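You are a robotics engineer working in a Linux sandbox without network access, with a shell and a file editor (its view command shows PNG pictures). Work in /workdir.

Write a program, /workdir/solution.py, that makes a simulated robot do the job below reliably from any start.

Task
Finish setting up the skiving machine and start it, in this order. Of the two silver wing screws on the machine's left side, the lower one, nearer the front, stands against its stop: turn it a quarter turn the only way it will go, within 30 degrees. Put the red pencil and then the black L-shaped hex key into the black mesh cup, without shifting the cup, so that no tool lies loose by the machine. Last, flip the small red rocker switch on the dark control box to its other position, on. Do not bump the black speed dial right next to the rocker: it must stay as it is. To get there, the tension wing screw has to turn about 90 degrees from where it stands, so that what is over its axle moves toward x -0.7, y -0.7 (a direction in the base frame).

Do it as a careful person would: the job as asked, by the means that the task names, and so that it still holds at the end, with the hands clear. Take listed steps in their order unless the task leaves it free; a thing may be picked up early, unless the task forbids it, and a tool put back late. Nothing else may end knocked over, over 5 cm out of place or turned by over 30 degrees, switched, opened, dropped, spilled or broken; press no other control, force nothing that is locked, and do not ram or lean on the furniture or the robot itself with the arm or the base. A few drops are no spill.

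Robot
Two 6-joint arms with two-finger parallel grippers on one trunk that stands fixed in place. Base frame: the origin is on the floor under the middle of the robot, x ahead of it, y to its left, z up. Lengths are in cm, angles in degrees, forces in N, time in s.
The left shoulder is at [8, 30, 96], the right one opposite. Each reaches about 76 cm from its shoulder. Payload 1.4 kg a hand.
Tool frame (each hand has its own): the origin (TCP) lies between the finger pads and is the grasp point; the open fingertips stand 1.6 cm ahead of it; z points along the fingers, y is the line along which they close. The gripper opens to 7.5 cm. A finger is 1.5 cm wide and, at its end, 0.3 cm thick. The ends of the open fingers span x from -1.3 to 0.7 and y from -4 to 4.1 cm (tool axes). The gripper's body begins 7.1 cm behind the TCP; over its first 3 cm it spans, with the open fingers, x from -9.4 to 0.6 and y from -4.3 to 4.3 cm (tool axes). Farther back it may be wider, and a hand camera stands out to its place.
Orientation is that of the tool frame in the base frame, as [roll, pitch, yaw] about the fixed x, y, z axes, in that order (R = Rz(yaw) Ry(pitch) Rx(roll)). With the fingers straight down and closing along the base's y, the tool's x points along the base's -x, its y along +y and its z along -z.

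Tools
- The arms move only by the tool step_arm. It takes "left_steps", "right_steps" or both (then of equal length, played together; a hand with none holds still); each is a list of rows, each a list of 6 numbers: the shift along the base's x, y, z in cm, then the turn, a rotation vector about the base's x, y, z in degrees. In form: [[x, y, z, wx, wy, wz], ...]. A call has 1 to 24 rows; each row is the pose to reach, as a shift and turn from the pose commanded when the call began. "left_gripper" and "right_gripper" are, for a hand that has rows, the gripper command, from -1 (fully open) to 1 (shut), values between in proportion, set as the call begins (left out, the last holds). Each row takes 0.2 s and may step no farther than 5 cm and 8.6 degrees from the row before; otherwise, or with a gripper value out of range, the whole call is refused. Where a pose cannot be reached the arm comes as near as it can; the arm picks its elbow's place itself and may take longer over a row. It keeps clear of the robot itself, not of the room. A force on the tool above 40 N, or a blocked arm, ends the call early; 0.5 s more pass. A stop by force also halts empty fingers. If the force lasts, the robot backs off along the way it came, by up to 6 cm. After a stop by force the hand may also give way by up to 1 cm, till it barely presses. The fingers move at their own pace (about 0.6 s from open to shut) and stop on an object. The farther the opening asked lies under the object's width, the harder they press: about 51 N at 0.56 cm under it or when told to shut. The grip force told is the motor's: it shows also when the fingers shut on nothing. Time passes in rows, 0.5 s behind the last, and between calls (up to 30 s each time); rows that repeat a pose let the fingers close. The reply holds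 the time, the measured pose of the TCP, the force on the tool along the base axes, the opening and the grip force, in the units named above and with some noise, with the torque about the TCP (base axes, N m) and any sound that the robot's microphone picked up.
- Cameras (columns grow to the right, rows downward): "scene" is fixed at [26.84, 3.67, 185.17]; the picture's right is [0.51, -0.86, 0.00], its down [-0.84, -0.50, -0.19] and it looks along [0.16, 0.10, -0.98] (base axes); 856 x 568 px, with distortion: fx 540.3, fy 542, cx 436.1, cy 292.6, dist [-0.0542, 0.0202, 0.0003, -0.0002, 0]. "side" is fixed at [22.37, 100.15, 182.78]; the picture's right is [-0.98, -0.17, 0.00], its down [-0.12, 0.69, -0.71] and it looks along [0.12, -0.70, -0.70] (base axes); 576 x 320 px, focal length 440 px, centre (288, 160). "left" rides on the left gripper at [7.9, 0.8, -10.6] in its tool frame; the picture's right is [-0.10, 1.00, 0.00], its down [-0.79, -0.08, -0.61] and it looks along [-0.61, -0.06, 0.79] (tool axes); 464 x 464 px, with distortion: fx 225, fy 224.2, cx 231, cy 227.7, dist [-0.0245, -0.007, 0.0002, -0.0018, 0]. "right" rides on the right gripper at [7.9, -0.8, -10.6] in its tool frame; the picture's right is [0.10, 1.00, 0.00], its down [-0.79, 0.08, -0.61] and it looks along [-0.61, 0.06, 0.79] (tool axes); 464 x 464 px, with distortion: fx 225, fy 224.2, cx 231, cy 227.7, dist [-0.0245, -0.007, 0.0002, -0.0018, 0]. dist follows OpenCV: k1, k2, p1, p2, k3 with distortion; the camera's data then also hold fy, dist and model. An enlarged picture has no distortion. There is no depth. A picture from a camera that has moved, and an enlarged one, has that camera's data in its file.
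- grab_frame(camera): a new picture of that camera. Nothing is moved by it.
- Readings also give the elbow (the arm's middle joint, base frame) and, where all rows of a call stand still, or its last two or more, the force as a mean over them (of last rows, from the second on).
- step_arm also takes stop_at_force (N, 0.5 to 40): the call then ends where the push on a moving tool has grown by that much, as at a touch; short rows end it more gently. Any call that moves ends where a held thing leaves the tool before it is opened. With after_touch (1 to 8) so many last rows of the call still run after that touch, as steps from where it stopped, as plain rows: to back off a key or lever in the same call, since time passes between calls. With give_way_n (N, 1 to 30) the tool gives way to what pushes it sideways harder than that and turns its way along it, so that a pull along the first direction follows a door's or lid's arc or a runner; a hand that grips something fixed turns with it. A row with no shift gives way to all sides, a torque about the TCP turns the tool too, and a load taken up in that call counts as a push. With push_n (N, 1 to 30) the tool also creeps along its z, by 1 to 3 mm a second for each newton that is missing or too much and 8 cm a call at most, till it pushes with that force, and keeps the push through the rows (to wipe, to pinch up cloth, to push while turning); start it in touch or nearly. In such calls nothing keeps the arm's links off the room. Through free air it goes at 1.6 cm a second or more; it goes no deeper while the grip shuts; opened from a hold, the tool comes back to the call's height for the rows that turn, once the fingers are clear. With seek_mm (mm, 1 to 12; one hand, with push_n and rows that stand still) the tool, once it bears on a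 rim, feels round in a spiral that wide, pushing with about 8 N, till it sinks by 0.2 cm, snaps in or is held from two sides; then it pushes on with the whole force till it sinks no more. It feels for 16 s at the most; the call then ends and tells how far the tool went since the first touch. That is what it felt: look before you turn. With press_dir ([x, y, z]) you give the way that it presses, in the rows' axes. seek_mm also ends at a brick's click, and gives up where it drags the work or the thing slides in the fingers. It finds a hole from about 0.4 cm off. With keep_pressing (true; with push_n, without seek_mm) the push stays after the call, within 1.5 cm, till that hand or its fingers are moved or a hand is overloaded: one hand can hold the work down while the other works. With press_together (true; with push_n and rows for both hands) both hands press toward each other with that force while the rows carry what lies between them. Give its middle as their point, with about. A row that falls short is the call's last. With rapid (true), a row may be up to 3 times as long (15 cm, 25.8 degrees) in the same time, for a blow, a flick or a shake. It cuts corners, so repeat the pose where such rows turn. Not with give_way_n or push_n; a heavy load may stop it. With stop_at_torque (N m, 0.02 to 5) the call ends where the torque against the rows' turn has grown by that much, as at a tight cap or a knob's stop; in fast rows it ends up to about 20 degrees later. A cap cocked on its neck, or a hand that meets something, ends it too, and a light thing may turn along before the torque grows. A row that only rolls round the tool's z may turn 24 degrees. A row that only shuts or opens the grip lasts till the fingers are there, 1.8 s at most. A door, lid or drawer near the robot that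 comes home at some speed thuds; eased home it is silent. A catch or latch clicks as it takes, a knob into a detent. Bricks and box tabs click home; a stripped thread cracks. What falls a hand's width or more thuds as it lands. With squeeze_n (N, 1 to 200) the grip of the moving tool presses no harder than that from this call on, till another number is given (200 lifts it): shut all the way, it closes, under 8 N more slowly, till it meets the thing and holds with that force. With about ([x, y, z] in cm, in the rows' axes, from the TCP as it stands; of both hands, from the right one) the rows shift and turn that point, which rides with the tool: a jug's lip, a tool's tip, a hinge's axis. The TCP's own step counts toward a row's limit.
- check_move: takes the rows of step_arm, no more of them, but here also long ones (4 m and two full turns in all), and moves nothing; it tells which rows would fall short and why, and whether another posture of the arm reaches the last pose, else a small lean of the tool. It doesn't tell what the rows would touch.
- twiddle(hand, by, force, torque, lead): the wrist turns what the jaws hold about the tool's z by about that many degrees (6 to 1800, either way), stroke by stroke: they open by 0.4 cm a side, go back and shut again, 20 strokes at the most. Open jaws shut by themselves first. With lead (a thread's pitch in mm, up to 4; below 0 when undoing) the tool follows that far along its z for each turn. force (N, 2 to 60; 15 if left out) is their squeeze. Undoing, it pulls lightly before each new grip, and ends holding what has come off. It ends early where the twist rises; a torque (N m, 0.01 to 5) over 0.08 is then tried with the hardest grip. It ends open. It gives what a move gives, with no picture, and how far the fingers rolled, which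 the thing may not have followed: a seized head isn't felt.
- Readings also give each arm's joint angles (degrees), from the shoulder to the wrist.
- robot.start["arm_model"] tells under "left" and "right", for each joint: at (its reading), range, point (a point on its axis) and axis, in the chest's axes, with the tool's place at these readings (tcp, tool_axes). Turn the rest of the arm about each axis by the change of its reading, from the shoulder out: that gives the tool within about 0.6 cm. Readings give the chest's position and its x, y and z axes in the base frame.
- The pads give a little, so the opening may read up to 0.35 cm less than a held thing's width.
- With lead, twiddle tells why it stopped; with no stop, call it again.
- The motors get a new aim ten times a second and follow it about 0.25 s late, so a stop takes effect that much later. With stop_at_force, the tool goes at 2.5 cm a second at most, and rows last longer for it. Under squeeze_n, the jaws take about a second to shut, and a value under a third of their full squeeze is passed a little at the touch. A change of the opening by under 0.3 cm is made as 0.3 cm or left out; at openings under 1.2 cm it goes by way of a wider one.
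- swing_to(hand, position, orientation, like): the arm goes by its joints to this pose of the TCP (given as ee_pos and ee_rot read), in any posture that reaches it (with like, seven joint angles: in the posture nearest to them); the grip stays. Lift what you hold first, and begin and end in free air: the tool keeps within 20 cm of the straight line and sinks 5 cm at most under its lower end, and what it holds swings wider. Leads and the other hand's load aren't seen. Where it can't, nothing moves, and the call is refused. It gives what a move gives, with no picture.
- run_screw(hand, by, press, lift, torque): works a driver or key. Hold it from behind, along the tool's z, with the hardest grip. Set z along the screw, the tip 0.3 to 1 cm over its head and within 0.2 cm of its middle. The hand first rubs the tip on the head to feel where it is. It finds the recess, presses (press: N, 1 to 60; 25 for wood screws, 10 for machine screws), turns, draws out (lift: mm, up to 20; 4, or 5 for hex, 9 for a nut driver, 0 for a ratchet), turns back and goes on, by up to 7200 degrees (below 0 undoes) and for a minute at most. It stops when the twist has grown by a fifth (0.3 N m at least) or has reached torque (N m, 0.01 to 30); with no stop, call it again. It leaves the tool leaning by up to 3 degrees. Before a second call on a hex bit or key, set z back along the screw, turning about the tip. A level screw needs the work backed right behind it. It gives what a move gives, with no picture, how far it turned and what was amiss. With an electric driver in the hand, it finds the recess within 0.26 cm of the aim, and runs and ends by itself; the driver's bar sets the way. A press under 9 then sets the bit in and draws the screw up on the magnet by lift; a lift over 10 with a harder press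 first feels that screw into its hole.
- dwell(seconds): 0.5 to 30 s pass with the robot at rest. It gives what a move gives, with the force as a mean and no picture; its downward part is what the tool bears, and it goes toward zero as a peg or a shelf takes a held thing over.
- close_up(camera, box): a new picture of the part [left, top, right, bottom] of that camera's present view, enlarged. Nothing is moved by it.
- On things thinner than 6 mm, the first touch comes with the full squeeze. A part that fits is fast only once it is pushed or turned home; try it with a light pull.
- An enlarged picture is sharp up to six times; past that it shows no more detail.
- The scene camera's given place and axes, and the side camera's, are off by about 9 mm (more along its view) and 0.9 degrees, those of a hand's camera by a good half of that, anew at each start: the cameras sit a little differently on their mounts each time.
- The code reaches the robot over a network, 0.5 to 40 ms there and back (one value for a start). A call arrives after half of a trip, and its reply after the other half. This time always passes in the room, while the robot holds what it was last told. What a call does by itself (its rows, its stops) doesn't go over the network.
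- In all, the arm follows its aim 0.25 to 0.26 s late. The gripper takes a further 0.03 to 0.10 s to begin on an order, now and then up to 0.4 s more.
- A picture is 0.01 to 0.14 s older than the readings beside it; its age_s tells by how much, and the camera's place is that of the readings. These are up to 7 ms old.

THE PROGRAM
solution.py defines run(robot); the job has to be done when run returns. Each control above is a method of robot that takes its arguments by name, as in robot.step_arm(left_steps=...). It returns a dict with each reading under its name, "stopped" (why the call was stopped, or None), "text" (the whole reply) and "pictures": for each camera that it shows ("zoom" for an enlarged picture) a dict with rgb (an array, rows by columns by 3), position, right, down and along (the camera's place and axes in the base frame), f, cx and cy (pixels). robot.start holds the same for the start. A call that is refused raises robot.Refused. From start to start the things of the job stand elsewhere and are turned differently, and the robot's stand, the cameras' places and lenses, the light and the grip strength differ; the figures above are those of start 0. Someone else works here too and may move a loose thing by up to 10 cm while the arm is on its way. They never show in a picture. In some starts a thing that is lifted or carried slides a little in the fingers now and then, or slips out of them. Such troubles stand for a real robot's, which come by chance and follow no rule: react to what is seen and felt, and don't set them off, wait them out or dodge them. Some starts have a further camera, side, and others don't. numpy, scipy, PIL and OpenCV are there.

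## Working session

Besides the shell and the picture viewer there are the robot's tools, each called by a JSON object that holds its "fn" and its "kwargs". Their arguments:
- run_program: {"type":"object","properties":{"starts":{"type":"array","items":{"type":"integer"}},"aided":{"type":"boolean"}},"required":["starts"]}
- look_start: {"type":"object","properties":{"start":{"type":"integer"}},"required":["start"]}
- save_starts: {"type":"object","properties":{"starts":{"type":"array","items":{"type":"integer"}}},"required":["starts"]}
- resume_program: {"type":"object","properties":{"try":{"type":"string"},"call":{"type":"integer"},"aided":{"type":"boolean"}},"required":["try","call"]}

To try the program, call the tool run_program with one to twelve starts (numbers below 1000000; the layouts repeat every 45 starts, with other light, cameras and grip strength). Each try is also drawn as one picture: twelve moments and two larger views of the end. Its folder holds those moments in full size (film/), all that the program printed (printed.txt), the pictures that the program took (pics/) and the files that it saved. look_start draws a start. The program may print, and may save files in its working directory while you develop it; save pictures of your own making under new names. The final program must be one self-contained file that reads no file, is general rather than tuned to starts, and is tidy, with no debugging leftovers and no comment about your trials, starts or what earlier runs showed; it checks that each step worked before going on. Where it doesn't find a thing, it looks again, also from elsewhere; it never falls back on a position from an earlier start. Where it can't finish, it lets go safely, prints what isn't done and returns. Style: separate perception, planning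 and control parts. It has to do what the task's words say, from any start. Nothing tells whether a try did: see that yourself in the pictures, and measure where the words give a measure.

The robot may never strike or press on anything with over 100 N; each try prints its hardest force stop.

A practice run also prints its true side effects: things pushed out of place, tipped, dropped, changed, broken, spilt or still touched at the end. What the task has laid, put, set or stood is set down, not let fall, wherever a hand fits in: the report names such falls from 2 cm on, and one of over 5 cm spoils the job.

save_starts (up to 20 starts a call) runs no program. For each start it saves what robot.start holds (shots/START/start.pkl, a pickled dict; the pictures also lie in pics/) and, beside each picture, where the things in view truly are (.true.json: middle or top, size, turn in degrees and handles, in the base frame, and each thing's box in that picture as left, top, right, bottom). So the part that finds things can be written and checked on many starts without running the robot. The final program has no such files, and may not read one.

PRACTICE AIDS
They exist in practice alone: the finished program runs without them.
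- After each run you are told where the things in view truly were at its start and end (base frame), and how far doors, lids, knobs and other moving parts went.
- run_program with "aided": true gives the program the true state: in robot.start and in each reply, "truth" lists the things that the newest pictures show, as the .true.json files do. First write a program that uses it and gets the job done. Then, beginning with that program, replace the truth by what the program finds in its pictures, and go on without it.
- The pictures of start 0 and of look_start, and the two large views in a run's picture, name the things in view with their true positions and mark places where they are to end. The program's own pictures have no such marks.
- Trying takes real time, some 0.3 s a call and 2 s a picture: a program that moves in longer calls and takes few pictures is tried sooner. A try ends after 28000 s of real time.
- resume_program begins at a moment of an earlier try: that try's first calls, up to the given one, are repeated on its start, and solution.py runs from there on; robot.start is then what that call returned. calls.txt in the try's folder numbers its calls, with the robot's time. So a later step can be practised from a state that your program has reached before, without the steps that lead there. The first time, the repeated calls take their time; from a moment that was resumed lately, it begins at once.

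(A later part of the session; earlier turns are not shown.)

```bash
cd /workdir && cat src/d_control.py
```

```text
# =============================================================================
# Control
# =============================================================================

class Arm:
    """Moves one arm and works its gripper and camera. All poses are true ones, as far as calibrated."""

    FULL_OPENING = 7.5

    def __init__(self, robot, hand, readings):
        self.robot, self.hand, self.readings = robot, hand, readings
        self.kinematics = Kinematics(hand)
        self.command = self.motor_pose
        self.lens = Picture.of(robot.grab_frame(camera=hand)["pictures"][hand])
        self.lens.pose = self.mount = inverse(self.motor_pose) @ self.lens.pose
        self.load = np.empty((0, 4))  # balls along what the hand holds
        self.clicks = 0
        self.is_anchored = False

    def reading(self, name):
        return np.array(self.readings[f"{self.hand}_{name}"], float)

    @property
    def motor_pose(self):
        pose = shift(self.reading("ee_pos"))
        pose[:3, :3] = Rotation.from_euler("xyz", self.reading("ee_rot"), degrees=True).as_matrix()
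        return pose

    @property
    def joints(self):
        return self.kinematics.joints(self.motor_pose) + self.kinematics.offsets

    @property
    def pose(self):
        return self.kinematics.tool(self.joints)

    @property
    def aim(self):
        """The commanded pose, which the tool trails."""
        return self.kinematics.offset(self.command, self.kinematics.offsets)

    @property
    def camera(self):
        return self.pose @ self.mount

    @property
    def opening(self):
        return float(self.reading("grip_width"))

    def play(self, joints, step, opening=None, rest=1, **options):
        """Commands a densely sampled way, in rows at most step apart. Raises a Setback if that is cut short.

        Each call starts and ends gently, since the soft joints overshoot a sudden halt.
        """
        if opening is not None:
            options[f"{self.hand}_gripper"] = float(np.clip(1 - 2 * opening / self.FULL_OPENING, -1, 1))
        way = self.kinematics.tool(joints - self.kinematics.offsets)
        steps = np.maximum(pose_distance(way[:-1], way[1:]), np.abs(np.diff(joints, axis=0)).max(axis=1) / 2)
        travelled = np.concatenate([[0], np.cumsum(steps)])
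        legs = int(travelled[-1] / (12 * step)) + 1
        count = int(np.pi / 2 * travelled[-1] / legs / step) + 1
        eased = (1 - np.cos(np.pi * np.minimum(np.arange(1, count + rest + 1) / count, 1))) / 2
        for leg in range(legs):
            poses = way[np.searchsorted(travelled, (leg + eased) / legs * travelled[-1] - 1e-9)]
            rows = np.hstack([origin(poses) - origin(self.command), rotation_vector(poses @ inverse(self.command))])
            reply = self.robot.step_arm(**{f"{self.hand}_steps": rows.tolist()}, **options)
            self.readings.update(reply)
            self.command = poses[-1]
            lines = reply["text"].splitlines()
            self.clicks += any(line.startswith("heard") and "click" in line for line in lines)
            stop = reply["stopped"] or next((line for line in lines if "out of reach" in line), None)
            if stop:
                on_way = "row's line" in stop or "out of reach" in stop
                self.command = way[np.argmin(pose_distance(way, self.motor_pose))] if on_way else self.motor_pose
                self.is_anchored = False
                raise Setback(stop)

    def anchor(self):
        """At first and after a stop the robot's command is only roughly known. This sets it anew, in free air."""
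        if not self.is_anchored:
            angles = Rotation.from_matrix(self.command[:3, :3]).as_euler("xyz", degrees=True)
            like = np.insert(self.kinematics.joints(self.command), 2, 0)
            with suppress(self.robot.Refused):
                self.readings.update(self.robot.swing_to(hand=self.hand, position=origin(self.command).tolist(),
                                                         orientation=angles.tolist(), like=like.tolist()))
                self.is_anchored = True

    def follow(self, poses, step=1.5, **options):
        """Moves the aim through poses, on straight lines."""
        fractions = np.linspace(0, 1, 150)
        way = np.concatenate([between(a, b, fractions) for a, b in zip([self.aim, *poses], poses)])
        self.play(self.kinematics.joints(way), step, **options)

    def swing(self, goal, step=4.0, **options):
        """Moves the aim on a straight line in joint space."""
        self.play(np.linspace(self.kinematics.joints(self.aim), goal, 1500), step, **options)

    def move_by(self, offset, **options):
        self.follow([shift(offset) @ self.aim], **options)

    def grip(self, opening, press=0.0, **options):
        """Works the fingers, while the aim sinks by press."""
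        self.move_by(-press * Z, opening=opening, rest=5, **options)

    def settle(self, goal, tolerance=0.25, tries=4, level=False):
        """Leads the soft joints until the tool really stands at goal; if level, at whatever height it is."""
        for _ in range(tries):
            wanted = shift(level * (self.pose[2, 3] - goal[2, 3]) * Z) @ goal
            error = length(origin(self.pose) - origin(wanted))
            if error < tolerance:
                break
            if error > 5:
                raise Setback(f"the {self.hand} hand is held up")
            self.swing(self.kinematics.joints(self.aim) + self.kinematics.joints(wanted) - self.joints, step=1.0)

    def feel(self, offset, force):
        """Moves slowly by offset, or until the push on the tool has grown by force. Returns whether it has."""
        try:
            self.move_by(offset, step=0.7, stop_at_force=force)
        except Setback as stop:
            if "force on the tool changed" in str(stop):
                return True
            raise
        return False

    def press_down(self, depth, forces):
        """Sinks by depth, then presses the fingertips down with each force in turn, until a click is heard."""
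        clicks = self.clicks
        self.move_by(-depth * Z, step=0.4)
        rest, lead = self.kinematics.joints(self.aim), self.kinematics.lead(self.joints, FINGERTIP, -Z)
        with suppress(Setback):
            for force in forces:
                if self.clicks == clicks:
                    self.swing(rest + force * lead, step=0.7, rest=2)
        self.swing(rest, step=1.5)
        return self.clicks > clicks

    def look(self, target=None, radius=None, hide_fingers=True):
        """A picture from the hand camera: all of its view, or what lies within radius of target."""
        size = self.lens.size
        corners = [0, 0, size, size]
        if target is not None:
            centre, depth = self.lens.project(transform(self.lens.pose @ inverse(self.camera), target))
            half = np.clip(radius * self.lens.focal / max(depth, 1), size / 14, size / 2)
            centre = np.clip(centre, half, size - half)
            corners = [int(round(value)) for value in (*(centre - half), *(centre + half))]
        picture = Picture.of(self.robot.close_up(camera=self.hand, box=corners)["pictures"]["zoom"])
        picture.pose = self.camera
        if hide_fingers:
            hide_gripper(picture, self.pose, self.opening)
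        return picture
```

```bash
cd /workdir && sed -n 1,290p src/e_job.py
```

```text
# =============================================================================
# The job
# =============================================================================

# How a thing is searched for and confirmed, the height of its middle, a radius that takes it in,
# and the part of the bench (in the machine's frame) where the search for it begins.
Thing = namedtuple("Thing", "name search confirm height radius first_spot")
CUP = Thing("cup", search_cup, confirm_cup, 6, 10, (-42, -35))
CONTROL_BOX = Thing("control box", search_box, confirm_box, 3, 12, (-25, -50))

# The grip on a tool, where the tool lay, and its pose in the hand.
Hold = namedtuple("Hold", "grip lying held")


def lying(tool):
    radius = np.abs(tool.gaps).max() + 3
    return Thing(tool.name, partial(search_tool, tool), partial(confirm_tool, tool), 0, radius, (-42, -10))


class Job:
    """The steps of the job, and what has been seen so far."""

    PARKED = np.array([-20.0, -10, 68, 78, 90, 0])
    LOOKOUT = np.array([0.0, 12, 46, 78, 90, 0])
    # Views of the machine: target, azimuth (both in its frame), dip, distance and radius.
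    LEFT_VIEWS = (((-4, -14, 5), -25, 35, 45, 28), ((-4, -4, 2), -45, 30, 30, 17))
    RIGHT_VIEWS = (((-6, -20, 5), 25, 35, 65, 28), ((-8, -20, 3), 10, 45, 35, 24), ((-8, -20, 5), 45, 25, 45, 26))

    def __init__(self, robot):
        readings = dict(robot.start)
        self.left, self.right = self.arms = [Arm(robot, hand, readings) for hand in ("left", "right")]
        self.calibration = None
        self.seen = {}  # the last known poses of things, by name
        self.leaning = None  # the pencil's pose in the cup
        self.hold = None  # how the tool in hand was taken

    # --- Getting about ---

    @property
    def machine(self):
        return self.calibration.machine

    @property
    def cup(self):
        return self.seen[CUP.name]

    @property
    def control_box(self):
        return self.seen[CONTROL_BOX.name]

    def cup_contents(self):
        return [] if self.leaning is None else tool_blocks(PENCIL, self.leaning)

    def standing_things(self):
        return [tube(self.cup, CUP_BORE, CUP_RADIUS, CUP_HEIGHT), *self.cup_contents(),
                *control_box_blocks(self.control_box)]

    def nearest_arm(self, point):
        return min(self.arms, key=lambda arm: length(point - arm.kinematics.base))

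    def space(self, arm, blocks=None, opening=None, loaded=True, machine=None):
        """The room that an arm has; without blocks given, it keeps above all that may stand on the bench."""
        other = self.right if arm is self.left else self.left
        machine = self.machine if machine is None else machine
        fixed = SURROUNDINGS + arm_blocks(other.kinematics, self.PARKED) + machine_blocks(machine)
        if blocks is None:
            blocks = [box(machine, -100, -20, -100, 5, -AXLE_HEIGHT, 4.7), *self.cup_contents()]
        balls = arm.kinematics.hand_balls(arm.opening if opening is None else opening)
        return Space(arm.kinematics, np.vstack([balls, arm.load]) if loaded else balls, fixed + blocks)

    def travel(self, arm, joints):
        """Takes an arm to joint angles on a free way, with the other arm parked."""
        for each, goal in [(other, self.PARKED) for other in self.arms if other is not arm] + [(arm, joints)]:
            if each is arm or np.abs(each.joints - goal).max() > 10:
                each.anchor()
                route = self.space(each).route(each.joints, goal, 2.5)
                if route is None:
                    raise Setback(f"the {each.hand} arm has no free way")
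                for waypoint in route:
                    each.swing(waypoint)

    def face(self, arm, target, azimuth, dip, distance, margin=3):
        """Points an arm's camera at target. Returns whether that could be done."""
        joints = plan_view(self.space(arm), arm.joints, target, azimuth, dip, distance, margin)
        if joints is not None:
            with suppress(Setback):
                self.travel(arm, joints)
                return True
        return False

    def back_off(self, arm, offset):
        """Moves a hand straight by offset, as far as it reaches and keeps clear of the robot and the machine."""
        poses = shift(np.outer(np.linspace(0, 1, 20), offset)) @ arm.aim
        _, slack, clearance = self.space(arm, [], loaded=False).rate(poses)
        free = np.cumprod((slack[1:] > min(1, slack[0])) & (clearance[1:] > min(1, clearance[0] - 0.1))).sum()
        if free:
            with suppress(Setback):
                arm.follow([poses[free]])

    def rise(self, arm, height):
        """Lifts a hand until the fingertips, and what they hold, are at a height over the bench."""
        lowest = transform(arm.pose, np.vstack([FINGERTIP, arm.load[:, :3]]))[:, 2].min()
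        if lowest < BENCH + height:
            self.back_off(arm, (BENCH + height - lowest) * Z)

    def stand_clear(self):
        for arm in self.arms:
            with suppress(Failure):
                if self.calibration:
                    self.rise(arm, 12)
                    self.travel(arm, self.PARKED)
                else:
                    arm.swing(self.PARKED)

    # --- Finding the machine, and calibrating the arms on it ---

    def get_ready(self):
        for arm in self.arms:
            arm.move_by(7 * Z, step=3, opening=arm.FULL_OPENING)
            arm.swing(self.PARKED)
        self.find_machine()
        self.calibrate(self.left, self.LEFT_VIEWS)

    def find_machine(self):
        arm = self.left
        for yaw in (-20, 30, -50, 5, 55, -35, 18):
            arm.swing(np.array([yaw, *self.LOOKOUT[1:]]))
            fit = search_machine([arm.look(), arm.look(transform(arm.pose, (-3, 0, 50)), 35)])
            if fit:
                level = shift([*origin(fit.pose)[:2], BENCH + AXLE_HEIGHT]) @ turn(Z, heading(fit.pose[:3, 0]))
                self.calibration = Calibration(self.arms, level)
                self.calibration.add(arm, fit)
                return
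        raise Failure("the machine is nowhere to be seen")

    def sight_fingers(self, arm):
        picture = arm.look(transform(arm.pose, -1.5 * Z), 7.5, hide_fingers=False)
        fit = refind([(picture, finger_edges(arm.opening))], arm.pose, (0.45, 0.3))
        if fit.share > 0.5:
            self.calibration.add(arm, fit, of_fingers=True)

    def sight_machine(self, arm, target, radius, doubt):
        """The machine's pose as the arm's camera sees it from where it is, or None."""
        views = [(picture, MACHINE_EDGES) for picture in (arm.look(target, radius), arm.look())]
        for scale in (1, 2):
            fit = refind(views, self.machine, scale * np.array(doubt))
            if is_sound(fit, 100, 0.47):
                self.calibration.add(arm, fit)
                return fit.pose
        return None

    def calibrate(self, arm, views):
        """Sights the machine from each of the views; where that fails, from beside them."""
        sightings = 0
        for aside, (target, azimuth, dip, distance, radius) in itertools.product((0, -15, 15), views):
            target = transform(self.machine, target)
            if self.face(arm, target, heading(self.machine[:3, 0]) + azimuth + aside, dip, distance, margin=5):
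                self.sight_fingers(arm)
                sightings += self.sight_machine(arm, target, radius, (1.0, 2.5)) is not None
            if sightings == len(views):
                return
        raise Failure(f"the {arm.hand} hand's camera does not make out the machine")

    # --- The wing screw ---

    SCREW_OPENING = 4.6

    def look_at_wings(self):
        """The angle of the screw's wings, seen along its axle."""
        arm = self.left
        for azimuth, dip in ((-85, 15), (-75, 10), (-95, 25), (-70, 25), (-85, 5)):
            if self.face(arm, origin(self.machine), heading(self.machine[:3, 0]) + azimuth, dip, 18):
                machine = self.sight_machine(arm, origin(self.machine), 8, (0.6, 1.2))
                angle = None if machine is None else read_wings(arm.look(origin(machine), 2.2), machine)
                if angle is not None:
                    return angle
        raise Failure("the wings of the screw are not made out")

    def plan_stroke(self, machine):
        stroke = plan_stroke(self.space(self.left, opening=self.SCREW_OPENING, machine=machine), machine)
        if stroke is None:
            raise Setback("the left hand has no room at the screw")
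        return stroke

    def ratchet(self, angle):
        """Turns the screw by its collar, in as many equal strokes as the arm's reach calls for."""
        def pinch(tilt, back=0.0):
            return pinch_pose(machine, stroke.azimuth, tilt, back)

        def arc(start, end, step):
            arm.follow(list(pinch(np.linspace(start, end, 8)[1:])), step=step)
            return end

        arm, machine = self.left, self.machine
        stroke = self.plan_stroke(machine)
        arm.grip(self.SCREW_OPENING)
        self.travel(arm, arm.kinematics.joints(pinch(stroke.middle, 4)))
        try:
            for back, doubt in ((1.5, (0.4, 0.8)), (0, (0.3, 0.6))):
                machine = self.sight_machine(arm, transform(machine, (-2, -2, 1)), 8, doubt)
                if machine is None:
                    raise Setback("the machine is not made out from close by")
                stroke = self.plan_stroke(machine)
                arm.follow([pinch(stroke.middle, back)], step=1)
            tilt = stroke.middle
            for start, end in share_out(angle, stroke):
                arc(tilt, start, 1.8)
                arm.grip(0, squeeze_n=15)
                arm.grip(0)
                if abs(arm.opening - COLLAR_WIDTH) > 0.4:
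                    raise Setback("the fingers are not on the collar")
                tilt = arc(start, end, 1.2)
                arm.grip(self.SCREW_OPENING)
        finally:
            arm.grip(self.SCREW_OPENING)
            self.back_off(arm, -5 * arm.pose[:3, 2])
            arm.grip(arm.FULL_OPENING)

    def turn_screw(self):
        """Turns the screw a quarter turn off its stop, going by what its wings show."""
        at_stop, missing = self.look_at_wings(), 90
        for _ in range(6):
            with suppress(Setback):
                self.ratchet(missing)
            missing = wrapped(at_stop + 75 - self.look_at_wings(), 180) + 15
            if abs(missing) <= 12:
                return
        if abs(missing) > 24:
            raise Failure(f"the wing screw stands {abs(missing):.0f} degrees off a quarter turn")

    # --- Finding the loose things ---

    SEARCH_SPOTS = ((-42, -10), (-25, -10), (-42, -35), (-25, -50), (-45, 20), (-45, -60))

    def survey(self):
        self.calibrate(self.right, self.RIGHT_VIEWS)
        self.locate(CONTROL_BOX)
        self.locate(CUP)

    def spot(self, arm, thing, expected=None):
        """Looks for a thing from where the arm is: where it is expected, else in all of the view."""
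        def look(*where):
            picture = arm.look(*where)
            if thing.name == KEY.name:
                picture.hide(transform(self.cup, CUP_WALL * (1.2, 1.2, 1.15) - Z))
                picture.hide(transform(self.control_box, BOX_CORNERS))
            return picture

        for is_search in (False, True):
            pose = thing.search(look(), self.machine) if is_search else expected
            if pose is not None:
                pose = thing.confirm(look(origin(pose) + thing.height * Z, thing.radius), pose)
            if pose is not None:
                self.seen[thing.name] = pose
                return pose
        return None

    def inspect(self, thing, arm=None, sides=(0, 50, -50)):
        """Looks from close by at where a thing was last seen, and follows it if it has moved. Gives the arm, or None."""
        sides = list(sides)
        for _ in range(6):
            expected = self.seen[thing.name]
            target = origin(expected) + thing.height * Z
            looker = arm or self.nearest_arm(target)
            if self.face(looker, target, heading(target - looker.kinematics.base) + sides[0], 62, 24):
                pose = self.spot(looker, thing, expected)
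                if pose is not None and length(origin(pose) - origin(expected)) < 2.5:
                    return looker
                if pose is not None:
                    continue
            sides.pop(0)
            if not sides:
                break
        return None

    def search(self, thing):
        """Looks for a thing, if need be all over the bench and from several sides. Gives the arm that sees it, or None."""
        arm = thing.name in self.seen and self.inspect(thing)
        spots = sorted(self.SEARCH_SPOTS, key=lambda spot: length(np.subtract(spot, thing.first_spot)))
        for aside, (x, y) in itertools.product((0, 50, -50), spots):
            if arm:
                break
            target = transform(self.machine, (x, y, -AXLE_HEIGHT))
            looker = self.nearest_arm(target)
            if self.face(looker, target, heading(target - looker.kinematics.base) + aside, 62, 36):
                arm = self.spot(looker, thing) is not None and self.inspect(thing)
        return arm or None
```

```bash
cd /workdir && sed -n 290,540p src/e_job.py
```

```text
    def locate(self, thing):
        arm = self.search(thing)
        if arm is None:
            raise Failure(f"the {thing.name} is nowhere to be seen")
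        return arm

    def look_into_cup(self, arm):
        """Gives the names of the tools that are seen in the cup, and notes how the pencil leans."""
        picture = arm.look(origin(self.cup) + 8 * Z, 11)
        self.leaning = find_leaning_pencil(picture, self.cup)
        return [PENCIL.name] * (self.leaning is not None) + [KEY.name] * bool(shows_key_in(picture, self.cup))

    def is_seen_in_cup(self, tool):
        if tool.name in self.look_into_cup(self.locate(CUP)):
            return True
        lookers = (self.inspect(CUP, sides=[side]) for side in (80, -80, 150))
        return any(arm and tool.name in self.look_into_cup(arm) for arm in lookers)

    # --- Putting the tools away ---

    PICKING_OPENING, RELEASE_OPENING, HOVER = 3.2, 2.4, 11

    def plan_insertion(self, arm, tool, held):
        """The pencil is to lean across the arm's way and away from the rocker, which leaves room for what follows."""
        across = unit(np.cross(Z, origin(self.cup) - self.nearest_arm(origin(self.cup)).kinematics.base))
        away = np.sign(across @ (origin(self.cup) - origin(self.control_box)))
        space = self.space(arm, self.standing_things(), self.RELEASE_OPENING, loaded=False)
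        return plan_insertion(space, self.cup, self.cup_contents(), tool_balls(tool, held), 15 * away * across * (tool is PENCIL))

    def plan_handling(self, tool):
        def insertion_cost(arm, held):
            insertion = self.plan_insertion(arm, tool, held)
            return insertion.cost if insertion else np.inf

        pose, blocks = self.seen[tool.name], self.standing_things()
        spaces = {arm: self.space(arm, blocks, self.PICKING_OPENING) for arm in self.arms}
        return plan_handling(spaces, tool, pose, insertion_cost, free_places(self.machine, tool, pose, blocks))

    def come_down(self, arm, pose):
        """Lowers the fingertips onto the bench at pose."""
        arm.follow([shift(2.5 * Z) @ pose])
        arm.settle(pose, level=True)
        for _ in range(3):
            arm.feel((pose[2, 3] - 2.0 - arm.pose[2, 3]) * Z, 6)
            if arm.pose[2, 3] < pose[2, 3] + 1.2:
                return
        raise Setback("the fingers do not get down to the bench")

    def pick_up(self, arm, tool, grip):
        """Takes a tool off the bench, looking at it twice on the way down."""
        def over(height):
            return shift(height * Z) @ grasp_poses(tool, self.seen[tool.name], grip)

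        def look_again():
            expected = self.seen[tool.name]
            pose = self.spot(arm, lying(tool), expected)
            space = self.space(arm, self.standing_things(), self.PICKING_OPENING)
            if pose is None or pose_distance(pose, expected) > 4 or grasp_costs(space, tool, pose, grip[None]) == np.inf:
                raise Setback(f"the {tool.name} is not where it was")

        self.travel(arm, arm.kinematics.joints(over(self.HOVER)))
        look_again()
        arm.follow([over(4.5)], opening=self.PICKING_OPENING)
        look_again()
        self.come_down(arm, over(0))
        arm.grip(0, press=0.7, squeeze_n=40)
        self.hold = Hold(grip, self.seen[tool.name], held_pose(tool, self.seen[tool.name], grip))
        arm.load = tool_balls(tool, self.hold.held)
        self.check_hold(arm, tool)
        self.rise(arm, self.HOVER)
        self.check_hold(arm, tool)

    def holds(self, arm, tool):
        return len(arm.load) and 0.6 * tool.radius < arm.opening < 2 * tool.radius + 0.3

    def check_hold(self, arm, tool):
        if not self.holds(arm, tool):
            raise Setback(f"the {tool.name} is not between the fingers")

    def let_go(self, arm, back=0.0):
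        """Opens the fingers a little, and draws them back and up."""
        arm.grip(self.RELEASE_OPENING)
        arm.load = np.empty((0, 4))
        if back:
            self.back_off(arm, back * unit(Z - arm.pose[:3, 2]))
        self.rise(arm, 16)
        arm.grip(arm.FULL_OPENING)

    def lay_down(self, arm, tool, place):
        pose = place @ inverse(self.hold.held)
        self.travel(arm, arm.kinematics.joints(shift(self.HOVER * Z) @ pose))
        self.check_hold(arm, tool)
        self.come_down(arm, pose)
        self.seen[tool.name] = place
        self.let_go(arm)

    def lay_back(self, arm, tool):
        """Lays a held tool where it was taken from, or else at a free place near that."""
        blocks, (grip, taken_at, _) = self.standing_things(), self.hold
        places = np.vstack([taken_at[None], free_places(self.machine, tool, taken_at, blocks)])
        space = self.space(arm, blocks, self.RELEASE_OPENING, loaded=False)
        costs = grasp_costs(space, tool, places, grip * (1, 1, 1, 1, 0, 1)) + pose_distance(places, taken_at) / 30
        balls = tool_balls(tool, taken_at)
        costs[0] += 10 * (clearance_of(balls[:, :3], balls[:, 3], blocks) < 1)
        self.lay_down(arm, tool, places[np.argmin(costs)])

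    def lower_into_cup(self, arm, tool, is_checked):
        """Brings a held tool down to the cup's floor. Returns False if the cup is missed on the way."""
        insertion = self.plan_insertion(arm, tool, self.hold.held)
        if insertion is None:
            raise Setback(f"the {arm.hand} hand has no way into the cup")
        self.travel(arm, arm.kinematics.joints(shift(insertion.rise * Z) @ insertion.pose))
        for height in (insertion.rise, 7.5, 4, 0):
            goal = shift(height * Z) @ insertion.pose
            if height < insertion.rise:
                arm.move_by((goal[2, 3] - arm.pose[2, 3]) * Z, step=1)
            arm.settle(goal, tolerance=0.3, tries=3, level=height > 0)
            self.check_hold(arm, tool)
            if is_checked and misses_cup(arm.look(), self.cup):
                return False
        return True

    def insert(self, arm, tool):
        """Lets a held tool go inside the cup. If the cup is missed, it is looked at from above again."""
        doubted = None
        for _ in range(4):
            if not self.inspect(CUP, arm):
                raise Setback("the cup is not where it was")
            self.check_hold(arm, tool)
            has_stayed = doubted is not None and pose_distance(doubted, self.cup) < 1.2
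            if self.lower_into_cup(arm, tool, is_checked=not has_stayed):
                return self.let_go(arm, back=4)
            doubted = self.cup
            self.rise(arm, 12)
        raise Setback("the cup does not stay in its place")

    def recover(self, arm, tool):
        """Gets a hand clear after a setback; what it still holds is laid back on the bench. Returns whether it was."""
        for _ in range(3):
            self.rise(arm, 12)
            if not self.holds(arm, tool):
                self.let_go(arm)
                return False
            with suppress(Setback):
                self.lay_back(arm, tool)
                return True
        raise Failure(f"the {tool.name} cannot be laid down again")

    def put_away(self, tool):
        """Gets a tool into the cup, turning it round on the bench first where that is handier."""
        was_let_go = False
        for _ in range(10):
            if not self.search(lying(tool)):
                if was_let_go:
                    return
                raise Failure(f"the {tool.name} is nowhere to be seen")
            self.look_into_cup(self.locate(CUP))
            arm, grip, place, cost = self.plan_handling(tool)
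            if cost == np.inf:
                raise Failure(f"neither hand can take the {tool.name} to the cup")
            was_let_go = is_lifted = False
            try:
                self.pick_up(arm, tool, grip)
                if place is not None:
                    self.lay_down(arm, tool, place)
                    continue
                is_lifted = True
                self.insert(arm, tool)
                was_let_go = True
            except Setback as setback:
                say("setback", setback)
                if self.recover(arm, tool) or not is_lifted:
                    continue
            if self.is_seen_in_cup(tool):
                return
        raise Failure(f"the {tool.name} does not get into the cup")

    # --- The rocker ---

    PRESS_POINT = np.array([1.25, 0.0, 5.7])
    PRESS_FORCES = (1, 2, 3, 4, 5, 6.5, 8, 10, 12, 15, 18, 22, 26)

    def plan_press(self, arm):
        cup = tube(self.cup, 0, CUP_RADIUS + 1.5, CUP_HEIGHT + 1.5)
        return plan_press(self.space(arm, [cup, *self.standing_things()], 0), transform(self.control_box, self.PRESS_POINT))

    def press_rocker(self):
        """Presses on the rocker's ON half with shut fingers. Returns whether it clicked."""
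        presses = {arm: self.plan_press(arm) for arm in self.arms}
        arm = min(presses, key=lambda arm: presses[arm].cost if presses[arm] else np.inf)
        press = self.inspect(CONTROL_BOX, arm) and self.plan_press(arm)
        if not press:
            raise Setback("neither hand can get at the rocker")
        on_box = inverse(self.control_box) @ press.pose
        arm.grip(0, squeeze_n=20)
        try:
            self.travel(arm, arm.kinematics.joints(shift(7 * Z) @ press.pose))
            for height in (3.5, 1.5):
                self.spot(arm, CONTROL_BOX, self.control_box)
                goal = self.control_box @ on_box
                if pose_distance(goal, press.pose) > 3:
                    raise Setback("the control box is not where it was")
                arm.follow([shift(height * Z) @ goal], step=1)
                arm.settle(goal, tolerance=0.2, level=True)
            return arm.press_down(arm.pose[2, 3] - goal[2, 3] + 0.5, self.PRESS_FORCES)
        finally:
            self.rise(arm, 13)
            arm.grip(arm.FULL_OPENING)

    def look_at_rocker(self):
        """ON or OFF as seen from the side, or None."""
        pivot = transform(self.control_box, ROCKER_PIVOT)
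        arm = self.nearest_arm(pivot)
        azimuths = heading(self.control_box[:3, 0]) + np.array([70, -70, 110, -110])
        for azimuth in azimuths[np.argsort(np.abs(wrapped(azimuths - heading(pivot - arm.kinematics.base))))]:
            if self.face(arm, pivot, azimuth, 45, 24) and self.spot(arm, CONTROL_BOX, self.control_box) is not None:
                state = read_rocker(arm.look(transform(self.control_box, ROCKER_PIVOT), 6), self.control_box)
                if state is not None:
                    return state
        return None

    def switch_on(self):
        if not self.is_seen_in_cup(PENCIL):
            self.put_away(PENCIL)
        for _ in range(4):
            with suppress(Setback):
                has_clicked = self.press_rocker()
                state = self.look_at_rocker()
                if state == ON or state is None and has_clicked:
                    return
        raise Failure("the rocker does not go over")


def run(robot):
    job = Job(robot)
    steps = [("turning the wing screw", [job.get_ready, job.turn_screw]),
             ("putting the pencil into the cup", [job.survey, partial(job.put_away, PENCIL)]),
             ("putting the hex key into the cup", [partial(job.put_away, KEY)]),
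             ("switching the machine on", [job.switch_on])]
    try:
        while steps:
            for action in steps[0][1]:
                action()
            steps.pop(0)
        print("All done.")
    except (Failure, robot.Refused) as trouble:
        print(f"Stopped: {trouble}. Not done: {', '.join(name for name, _ in steps)}.")
    job.stand_clear()
```

```bash
cd /workdir && cat src/b_perception.py
```

```text
# =============================================================================
# Perception
# =============================================================================

DEBUG = []


class Picture:
    """A picture with its pinhole camera."""

    DIRECTIONS = 16

    def __init__(self, rgb, focal, centre, pose):
        self.rgb, self.focal, self.centre, self.pose = rgb, focal, centre, pose
        self.size = len(rgb)
        self.clear = np.ones(rgb.shape[:2], np.uint8)

    @classmethod
    def of(cls, data):
        pose = shift(data["position"])
        pose[:3, :3] = Rotation.from_matrix(np.column_stack([data["right"], data["down"], data["along"]])).as_matrix()
        return cls(np.asarray(data["rgb"]), float(data["f"]), np.array([data["cx"], data["cy"]], float), pose)

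    def reduced(self, factor):
        size = int(self.size * min(factor, 1))
        scale = size / self.size
        rgb, clear = (cv2.resize(image, (size, size), interpolation=cv2.INTER_AREA) for image in (self.rgb, self.clear))
        smaller = Picture(rgb, self.focal * scale, (self.centre + 0.5) * scale - 0.5, self.pose)
        smaller.clear = clear
        return smaller

    def scaled_to(self, resolution, point):
        """The picture with at most so many pixels to the cm at a point."""
        return self.reduced(resolution * length(origin(self.pose) - point) / self.focal)

    def project(self, points):
        """The pixels and the depths of points."""
        local = transform(inverse(self.pose), points)
        depth = local[..., 2]
        return self.centre + self.focal * local[..., :2] / np.maximum(depth, 0.1)[..., None], depth

    def hide(self, points):
        """Marks what lies behind the convex hull of points as not seen."""
        pixels, _ = self.project(points)
        cv2.fillConvexPoly(self.clear, cv2.convexHull(np.clip(pixels, -9999, 9999).astype(np.int32)), 0)

    def shows(self, pixels):
        inside = ((pixels > 2) & (pixels < self.size - 3)).all(axis=-1)
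        column, row = np.moveaxis(np.clip(pixels, 0, self.size - 1).astype(int), -1, 0)
        return inside & (self.clear[row, column] > 0)

    @cached_property
    def levels(self):
        return np.log(cv2.GaussianBlur(self.rgb.astype(np.float32), (0, 0), 0.8) + 20)

    @cached_property
    def redness(self):
        return self.levels[..., 0] - self.levels[..., 1]

    @cached_property
    def darkness(self):
        return -self.levels[..., 0]

    @cached_property
    def gradient(self):
        """The gradient of the log brightness, in units of what makes a faint edge."""
        grey = cv2.GaussianBlur(self.rgb.astype(np.float32).mean(axis=2), (0, 0), 1.0)
        level = np.log(grey + 25)
        gradient = np.dstack([cv2.Sobel(level, cv2.CV_32F, 1, 0), cv2.Sobel(level, cv2.CV_32F, 0, 1)]) / 8
        return gradient / max(0.008, 2.5 * np.percentile(length(gradient), 30))

    @cached_property
    def edge_distances(self):
        """For each direction of the gradient, every pixel's distance to such an edge."""
        across, down = (np.clip(100 * self.gradient[..., i], -3e4, 3e4).astype(np.int16) for i in (0, 1))
        edges = (cv2.Canny(across, down, 100, 200, L2gradient=True) > 0) & (self.clear > 0)
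        direction, step = heading(self.gradient), 360 / self.DIRECTIONS
        others = [~edges | (np.abs(wrapped(direction - step * k)) > step) for k in range(self.DIRECTIONS)]
        return [cv2.distanceTransform(other.astype(np.uint8), cv2.DIST_L2, 3) for other in others]

    def edge_nearness(self, tolerance):
        """How much nearer each pixel is to an edge of each direction than its surroundings are."""
        maps = [np.exp(-(np.minimum(distance / tolerance, 5)) ** 2 / 2) for distance in self.edge_distances]
        width = int(10 * tolerance) + 10
        return np.array([near - 0.7 * cv2.blur(near, (width, width)) for near in maps]) * self.clear


def sample(image, pixels):
    """An image's values at a table of pixels."""
    pixels = pixels.astype(np.float32)
    return cv2.remap(image, pixels[..., 0], pixels[..., 1], cv2.INTER_LINEAR, borderMode=cv2.BORDER_REPLICATE)


def right_of(directions):
    return directions[..., ::-1] * (-1, 1)


def points_along(edges, counts):
    """Evenly spread points on edges, each with a second point a little farther along."""
    index = np.repeat(np.arange(len(edges)), counts)
    fraction = np.concatenate([(np.arange(count) + 0.5) / count for count in counts])
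    start, way = edges[index, 0], edges[index, 1] - edges[index, 0]
    points = start + fraction[:, None] * way
    return np.stack([points, points + 0.1 * unit(way)]), index


def rank_poses(picture, edges, poses, tolerance):
    """How well the edges of a model lie on those of the picture, at each of the poses."""
    sizes = length(edges[:, 1] - edges[:, 0])
    points, _ = points_along(edges, np.clip(np.sqrt(sizes).round().astype(int), 1, 4))
    nearness, scores = picture.edge_nearness(tolerance), []
    for part in np.array_split(poses, len(poses) // 2000 + 1):
        pixels, ahead = (picture.project(transform(part, p))[0] for p in points)
        direction = np.round(heading(right_of(ahead - pixels)) * picture.DIRECTIONS / 360).astype(int)
        column, row = np.moveaxis(np.clip(pixels, 0, picture.size - 1).round().astype(int), -1, 0)
        seen = picture.shows(pixels)
        total = (nearness[direction % picture.DIRECTIONS, row, column] * seen).sum(axis=1)
        scores.append(total / np.sqrt(seen.sum(axis=1) + 10))
    return np.concatenate(scores)


def measure_edges(picture, edges, pose, reach):
    """Looks across a model's edges for the picture's edges.

    Gives the points tried, their normals in the picture, the offsets of what was
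    found (nan for nothing) and the edges that the points belong to.
    """
    ends, depths = picture.project(transform(pose, edges))
    counts = np.clip(length(ends[:, 1] - ends[:, 0]) / 7, 1, 10).astype(int)
    points, index = points_along(edges, counts)
    points = transform(pose, points)
    (pixels, ahead), _ = picture.project(points)
    seen = picture.shows(pixels) & (depths[index].min(axis=1) > 2)
    points, pixels, normals = points[0, seen], pixels[seen], right_of(unit(ahead - pixels)[seen])
    if not seen.any():
        return points, normals, np.empty(0), index[seen]
    steps = np.arange(-reach - 1, reach + 2)
    gradient = sample(picture.gradient, pixels[:, None] + steps[:, None] * normals[:, None])
    across = (gradient * normals[:, None]).sum(axis=-1)
    before, middle, after = across[:, :-2], across[:, 1:-1], across[:, 2:]
    is_edge = (middle >= before) & (middle > after) & (middle > 1) & (middle > 0.88 * length(gradient[:, 1:-1]))
    merit = is_edge * np.sqrt(np.abs(middle)) * np.exp(-(steps[1:-1] / reach) ** 2)
    best = np.arange(len(merit)), merit.argmax(axis=1)
    bend = np.minimum(before[best] - 2 * middle[best] + after[best], -1e-6)
    offsets = steps[1:-1][best[1]] + (before[best] - after[best]) / (2 * bend)
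    return points, normals, np.where(is_edge[best], offsets, np.nan), index[seen]


Fit = namedtuple("Fit", "pose found share covariance")


def is_sound(fit, found, share):
    return fit.found >= found and fit.share >= share


def fit_edges(views, start, expected, doubt, reaches=(8, 6, 4, 3, 2, 2)):
    """Refines a model's pose on (picture, edges) pairs that were taken from one camera pose.

    The fit begins at start. It leans toward expected as far as the doubt about
    that (cm, degrees, at the camera) warrants.
    """
    camera, pose = views[0][0].pose, start
    stiffness = 1 / np.repeat(doubt, 3) ** 2
    for reach in reaches:
        slopes, offsets = [], []
        for picture, edges in views:
            points, normals, found, _ = measure_edges(picture, edges, pose, reach)
            local = transform(inverse(camera), points)
            by_shift = np.column_stack([normals, -(normals * local[:, :2]).sum(axis=1) / local[:, 2]])
            by_shift *= picture.focal / local[:, 2:]
            slopes.append(np.hstack([by_shift, np.radians(np.cross(local, by_shift))]))
            offsets.append(found)
        tried = np.concatenate(offsets)
        slopes, offsets = np.vstack(slopes)[np.isfinite(tried)], tried[np.isfinite(tried)]
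        strayed, step = six_values(inverse(camera) @ pose @ inverse(expected) @ camera), np.zeros(6)
        for _ in range(3):
            weighted = slopes.T * 0.25 / (1 + ((offsets - slopes @ step) / (0.4 * reach)) ** 2) ** 2
            covariance = np.linalg.inv(weighted @ slopes + np.diag(stiffness))
            step = covariance @ (weighted @ offsets - stiffness * strayed)
        pose = camera @ disturbance(step) @ inverse(camera) @ pose
    found = int((np.abs(offsets - slopes @ step) < 1.2).sum())
    return Fit(pose, found, found / max(len(tried), 1), covariance)


def best_fit(views, candidates, tolerance, expected, doubt):
    """Fits a model from the most promising of many candidate poses."""
    picture, edges = views[0]
    marks = np.array([edges.min(axis=(0, 1)), edges.max(axis=(0, 1)), edges[0, 0]])
    leaders = candidates[np.argsort(-rank_poses(picture, edges, candidates, tolerance))[:300]]
    fits = []
    while len(leaders) and len(fits) < 8:
        first = leaders[0]
        fits.append(fit_edges(views, first, first if expected is None else expected, doubt))
        pixels, _ = picture.project(transform(leaders, marks))
        leaders = leaders[length(pixels - pixels[0]).max(axis=1) > 2 * tolerance]
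    return max(fits, key=lambda fit: fit.found * fit.share)


def refind(views, expected, doubt):
    """Fits a model that is about at the expected pose."""
    camera = views[0][0].pose
    candidates = camera @ scatter(6000, np.repeat(doubt, 3)) @ inverse(camera) @ expected
    return best_fit(views, candidates, 4, expected, doubt)


def in_front(machine, poses):
    """Those of the poses that lie on the stretch of bench in front of the machine."""
    local = origin(inverse(machine) @ poses)
    return poses[(local[:, 0] > -64) & (local[:, 0] < -16) & (local[:, 1] > -80) & (local[:, 1] < 35)]


def standing_poses(picture, where, step, mark, height, yaws, least_dip=20):
    """Upright poses at a height that bring a model's mark onto a grid of pixels, where a mask allows."""
    pixels = step * np.argwhere((where & (picture.clear > 0))[::step, ::step])[:, ::-1]
    rays = unit(np.column_stack([pixels - picture.centre, np.full(len(pixels), picture.focal)])) @ picture.pose[:3, :3].T
    rays = rays[rays[:, 2] < -np.sin(np.radians(least_dip))]
    spots = origin(picture.pose) + rays * (height + mark[2] - picture.pose[2, 3]) / rays[:, 2:]
    return (shift(spots)[:, None] @ turn(Z, yaws) @ shift(-mark)).reshape(-1, 4, 4)


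def outline(picture, pose, corners):
    """The edges that bound a dark convex body in a picture."""
    pixels, _ = picture.project(transform(pose, corners))
    return closed(corners[cv2.convexHull(pixels.astype(np.float32), clockwise=True, returnPoints=False).ravel()])


def search_machine(pictures):
    """Looks for the machine anywhere in pictures whose camera may be well off its given pose."""
    views = [(picture, MACHINE_EDGES) for picture in pictures]
    for error in (0, -6, 6):
        poses = standing_poses(pictures[0], True, 5, MACHINE_MIDDLE, BENCH + AXLE_HEIGHT + error,
                               np.arange(-80, 81, 5), least_dip=12)
        fit = best_fit(views, poses, 3, None, (3, 8))
        if is_sound(fit, 120, 0.55):
            return fit
    return None


def search_cup(picture, machine):
    """The likeliest pose of the cup in a wide view, or None."""
    poses = np.vstack([standing_poses(picture, True, 4, CUP_HEIGHT * Z, BENCH + error, [0.0]) for error in (-1, 1)])
    poses = in_front(machine, poses)
    if not len(poses):
        return None
    fit = best_fit([(picture, CUP_RINGS)], poses, 3, None, (1, 1))
    return upright(fit.pose, CUP_HEIGHT) if is_sound(fit, 20, 0.35) else None


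def confirm_cup(picture, pose):
    """The exact pose of the cup if it is about at pose, else None."""
    picture = picture.scaled_to(10, transform(pose, CUP_HEIGHT * Z))
    wall = outline(picture, pose, CUP_WALL)
    sides = wall[wall[:, 0, 2] != wall[:, 1, 2]]
    edges = np.vstack([outline(picture, pose, CUP_RIM), outline(picture, pose, CUP_BASE), CUP_MOUTH, sides])
    fit = refind([(picture, edges)], pose, (1.2, 1.5))
    DEBUG.append(fit)
    foot = origin(upright(fit.pose, CUP_HEIGHT))
    return shift(foot) if is_sound(fit, 40, 0.5) and abs(foot[2] - BENCH) < 2.2 else None


def misses_cup(picture, pose):
    """Whether a view from any side has the cup's place in sight, but not the cup there."""
    top = transform(pose, CUP_HEIGHT * Z)
    if picture.shows(picture.project(transform(pose, CUP_RIM))[0]).mean() < 0.5:
        return False
    picture = picture.scaled_to(7, top)
    fit = refind([(picture, outline(picture, pose, CUP_BODY))], pose, (0.7, 1.0))
    DEBUG.append((fit, transform(fit.pose, CUP_HEIGHT * Z) - top))
    return fit.share < 0.52 or length(transform(fit.pose, CUP_HEIGHT * Z) - top) > 1.6


def search_box(picture, machine):
    """The likeliest pose of the control box in a wide view, or None."""
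    poses = standing_poses(picture, picture.redness > 0.45, 4, ROCKER_PIVOT + 0.55 * Z, BENCH, np.arange(0, 360, 6))
    poses = in_front(machine, poses)
    if not len(poses):
        return None
    edges = np.vstack([closed(BOX_CORNERS[:4]), closed(BOX_CORNERS[4:8]), closed(rocked(ROCKER_FACE, 0))])
    return upright(best_fit([(picture, edges)], poses, 4, None, (1, 1)).pose, ROCKER_PIVOT[2])


def confirm_box(picture, pose):
    """The exact pose of the control box if it is about at pose, else None."""
    nearby = shift((BENCH - pose[2, 3]) * Z) @ pose @ scatter(8000, (1, 1, 0.25, 0, 0, 5))
    models = [np.vstack([outline(picture, pose, BOX_CORNERS), closed(rocked(ROCKER_FACE, tilt))]) for tilt in (OFF, ON)]
    fit = max((best_fit([(picture, edges)], nearby, 4, None, (0.5, 1.5)) for edges in models), key=lambda fit: fit.found)
    DEBUG.append(fit)
    return upright(fit.pose, ROCKER_PIVOT[2]) if is_sound(fit, 32, 0.5) else None


def slant(pixels):
    """The direction in which the convex hull of pixels is longest."""
    moments = cv2.moments(cv2.convexHull(pixels.astype(np.float32)))
    return np.degrees(np.arctan2(2 * moments["mu11"], moments["mu20"] - moments["mu02"])) / 2


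def read_rocker(picture, box_pose):
    """ON or OFF, by the slant of the rocker's red patch; None if the view does not tell."""
    on, off, face = (picture.project(transform(box_pose, rocked(points, tilt)))[0]
                     for points, tilt in ((ROCKER_BODY, ON), (ROCKER_BODY, OFF), (ROCKER_FACE, 0)))
    if not picture.shows(face).all():
        return None
    column, row = face.mean(axis=0).astype(int)
    _, patches = cv2.connectedComponents((picture.redness > picture.redness[row, column] / 2).astype(np.uint8))
    seen = slant(np.argwhere(patches == patches[row, column])[:, ::-1])
    from_on, from_off = (abs(wrapped(seen - slant(pixels), 180)) for pixels in (on, off))
    DEBUG.append((from_on, from_off))
    if min(from_on, from_off) > 6 or abs(from_on - from_off) < 6:
        return None
    return ON if from_on < from_off else OFF


def read_wings(picture, machine):
    """The angle of the screw's wings from upright toward the front, or None if they are not made out."""
    angles, x, z = combinations(np.arange(0, 180, 2), *[np.linspace(-0.2, 0.2, 15)] * 2)
    scores = rank_poses(picture, WING_EDGES, machine @ shift(np.column_stack([x, 0 * x, z])) @ turn(Y, -angles), 2)
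    best = angles[scores.argmax()]
    rival = scores[np.abs(wrapped(angles - best, 180)) > 20].max()
    DEBUG.append((best, scores.max(), rival))
    return best if scores.max() > rival + 0.2 else None


def stroke_strengths(picture, tool, strokes, poses, unseen=0.0):
    """For each pose, from 0 to 1, how clearly lines of a tool's colour and width run along the strokes."""
    colour = getattr(picture, tool.colour)
    points, _ = points_along(strokes, [8] * len(strokes))
    strengths = []
    for part in np.array_split(poses, len(poses) // 10000 + 1):
        (pixels, depths), (ahead, _) = (picture.project(transform(part, p)) for p in points)
        aside = right_of(unit(ahead - pixels)) * (1.5 + 2 * tool.radius * picture.focal / np.maximum(depths, 5))[..., None]
        contrasts = sample(colour, pixels) - np.array([sample(colour, pixels + aside), sample(colour, pixels - aside)])
        weaker, stronger = np.sort(np.tanh(np.maximum(contrasts, 0) / 0.3), axis=0)
        strengths.append(np.where(picture.shows(pixels), 0.75 * weaker + 0.25 * stronger, unseen))
    return np.vstack(strengths).mean(axis=-1)


def match_tool(picture, tool, poses, unseen=0.0):
    """Homes in on a lying tool from candidate poses. Gives the best pose and its score."""
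    def rate(poses):
        return (stroke_strengths(picture, tool, tool.strokes, poses, unseen)
                - 0.5 * stroke_strengths(picture, tool, tool.gaps, poses))

    for scale in (1, 0.5, 0.25):
        leaders = poses[np.argsort(-rate(poses))[:40]]
        changes = disturbance(RANDOM.normal(size=(50 * len(leaders), 6)) * (0.8, 0.2, 0, 0, 0, 2) * scale)
        poses = np.repeat(leaders, 50, axis=0) @ changes
    scores = rate(poses)
    DEBUG.append(scores.max())
    return poses[scores.argmax()], scores.max()


def search_tool(tool, picture, machine):
    """The likeliest pose of a lying tool in a wide view, or None."""
    thin = cv2.morphologyEx(getattr(picture, tool.colour), cv2.MORPH_TOPHAT, np.ones((21, 21))) > 0.3
    poses = standing_poses(picture, thin, 2, 0 * Z, BENCH + tool.radius, np.arange(0, 180, 4), least_dip=25)
    poses = in_front(machine, poses)
    if not len(poses):
        return None
    poses = poses[np.argsort(-stroke_strengths(picture, tool, tool.axes[:1] * 0.7, poses))[:4000]]
    pose, score = match_tool(picture, tool, np.vstack([poses @ flip for flip in (np.eye(4), *turn(np.eye(3), 180))]))
    return pose if score > 0.6 else None


def confirm_tool(tool, picture, pose):
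    """The exact pose of a tool if it lies about at pose, else None."""
    nearby = pose @ disturbance(RANDOM.normal(size=(4000, 6)) * (1.0, 1.0, 0, 0, 0, 3))
    pose, score = match_tool(picture, tool, nearby, unseen=0.6)
    return pose if score > 0.76 else None


def along(ways):
    """Poses whose x axes point along ways."""
    return turn(Z, heading(ways)) @ turn(Y, -np.degrees(np.arcsin(unit(ways)[:, 2])))


def shows_key_in(picture, cup):
    """Whether the upper part of the hex key is seen through the cup's mouth, leaning on its wall."""
    picture = picture.scaled_to(9, transform(cup, CUP_HEIGHT * Z))
    mouth, _ = picture.project(transform(cup, circle(CUP_BORE - 0.3, 9.5)))
    picture.clear &= cv2.fillConvexPoly(np.zeros_like(picture.clear), mouth.astype(np.int32), 1)
    count, reach, shaft = 20000, CUP_BORE - KEY.radius, length(KEY.axes[0, 1] - KEY.axes[0, 0])
    feet, tops = transform(turn(Z, RANDOM.uniform(0, 360, (2, count))), reach * X)
    feet *= np.sqrt(RANDOM.random((count, 1)))
    ways = tops - feet + np.sqrt(shaft**2 - length(tops - feet) ** 2)[:, None] * Z
    poses = cup @ shift(feet + RANDOM.uniform(0.5, 1.5, (count, 1)) * Z) @ along(ways)
    upper_part = np.array([(3.1, 0, 0), (8.9, 0, 0)])
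    ends, _ = picture.project(transform(poses, upper_part))
    poses = poses[length(ends[:, 0] - ends[:, 1]) > 22]
    DEBUG.append(stroke_strengths(picture, KEY, upper_part[None], poses).max())
    return stroke_strengths(picture, KEY, upper_part[None], poses).max() > 0.78


def find_leaning_pencil(picture, cup):
    """The pose of the pencil if it stands in the cup, leaning on its rim, else None."""
    foot_side, across = combinations(np.arange(0, 360, 4), np.arange(-140, 141, 10))
    reach = CUP_BORE - PENCIL.radius
    feet = transform(turn(Z, foot_side), (reach, 0, CUP_FLOOR + 0.2))
    ways = transform(turn(Z, foot_side + 180 + across), (reach, 0, CUP_HEIGHT)) - feet
    poses = cup @ shift(feet) @ along(ways) @ shift(PENCIL.axes[0, 1])
    scores = (stroke_strengths(picture, PENCIL, PENCIL.strokes, poses)
              - 0.5 * stroke_strengths(picture, PENCIL, PENCIL.gaps, poses))
    DEBUG.append(scores.max())
    return poses[scores.argmax()] if scores.max() > 0.55 else None


def finger_edges(opening):
    """The outline of both fingers as the hand camera sees it, in the tool frame."""
    corners = np.array([(0.76, 2.08, -4.8), (0.72, 0.64, -1.31), (0.69, 0.16, 1.49),
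                        (0.43, 0.0, 1.62), (-0.71, -0.06, 1.32), (-4.59, 0.14, -3.2)]) + opening / 2 * Y
    edges = np.stack([corners[:-1], corners[1:]], axis=1)
    return np.concatenate([edges, edges[:, ::-1] * (1, -1, 1)])


def hide_gripper(picture, tool, opening):
    finger = np.array([(1.0, -0.2, 2.0), (1.0, 0.6, 2.0), (-1, -0.2, 2.0), (-9.5, -0.3, -5), (1, -0.3, -6),
                       (1, 2.7, -5), (-9.5, 2.7, -5), (1, 2.7, -8)]) + opening / 2 * Y
    body = np.column_stack(combinations((1.2, -9), (-4.8, 4.8), (-5.3, -12)))
    for part in (finger, finger * (1, -1, 1), body):
        picture.hide(transform(tool, part))


class Calibration:
    """Works out the arms' joint offsets, the camera mounts and the machine's pose from sightings."""

    ARM_DOUBT = np.array([0.8, 2.5, 4, 4, 2.5, 2.5, 0.45, 0.45, 0.45, 0.3, 0.3, 0.3])
    MACHINE_DOUBT = np.array([10, 10, 0.5, 10])
    PLAY = np.diag(np.repeat((0.15, 0.3), 3) ** 2)

    def __init__(self, arms, machine):
        self.arms, self.first_guess, self.machine = arms, machine, machine
        self.doubt = np.concatenate([self.ARM_DOUBT] * len(arms) + [self.MACHINE_DOUBT])
        self.values = np.zeros(len(self.doubt))
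        self.sightings = []

    def add(self, arm, fit, of_fingers=False):
        """Takes in a fit of the machine, or of the arm's own fingers, made at the arm's present pose."""
        covariance = fit.covariance + self.PLAY * (0.01 if of_fingers else 1)
        weights = np.linalg.inv(np.linalg.cholesky(covariance))
        joints = None if of_fingers else arm.joints - arm.kinematics.offsets
        self.sightings.append((self.arms.index(arm), joints, inverse(arm.camera) @ fit.pose, weights))
        self.values = least_squares(self.misfit, self.values, loss="soft_l1", f_scale=2).x
        offsets, mounts, self.machine = self.unpack(self.values)
        for each, offset, mount in zip(self.arms, offsets, mounts):
            each.kinematics.offsets, each.mount = offset, mount

    def unpack(self, values):
        of_arms, of_machine = values[:-4].reshape(-1, 12), values[-4:]
        mounts = [arm.lens.pose @ disturbance(error) for arm, error in zip(self.arms, of_arms[:, 6:])]
        return of_arms[:, :6], mounts, self.first_guess @ shift(of_machine[:3]) @ turn(Z, of_machine[3])

    def misfit(self, values):
        offsets, mounts, machine = self.unpack(values)
        misfits = [values / self.doubt]
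        for index, joints, seen, weights in self.sightings:
            expected = inverse(mounts[index])
            if joints is not None:
                expected = expected @ inverse(self.arms[index].kinematics.tool(joints + offsets[index])) @ machine
            misfits.append(weights @ six_values(seen @ inverse(expected)))
        return np.concatenate(misfits)
```

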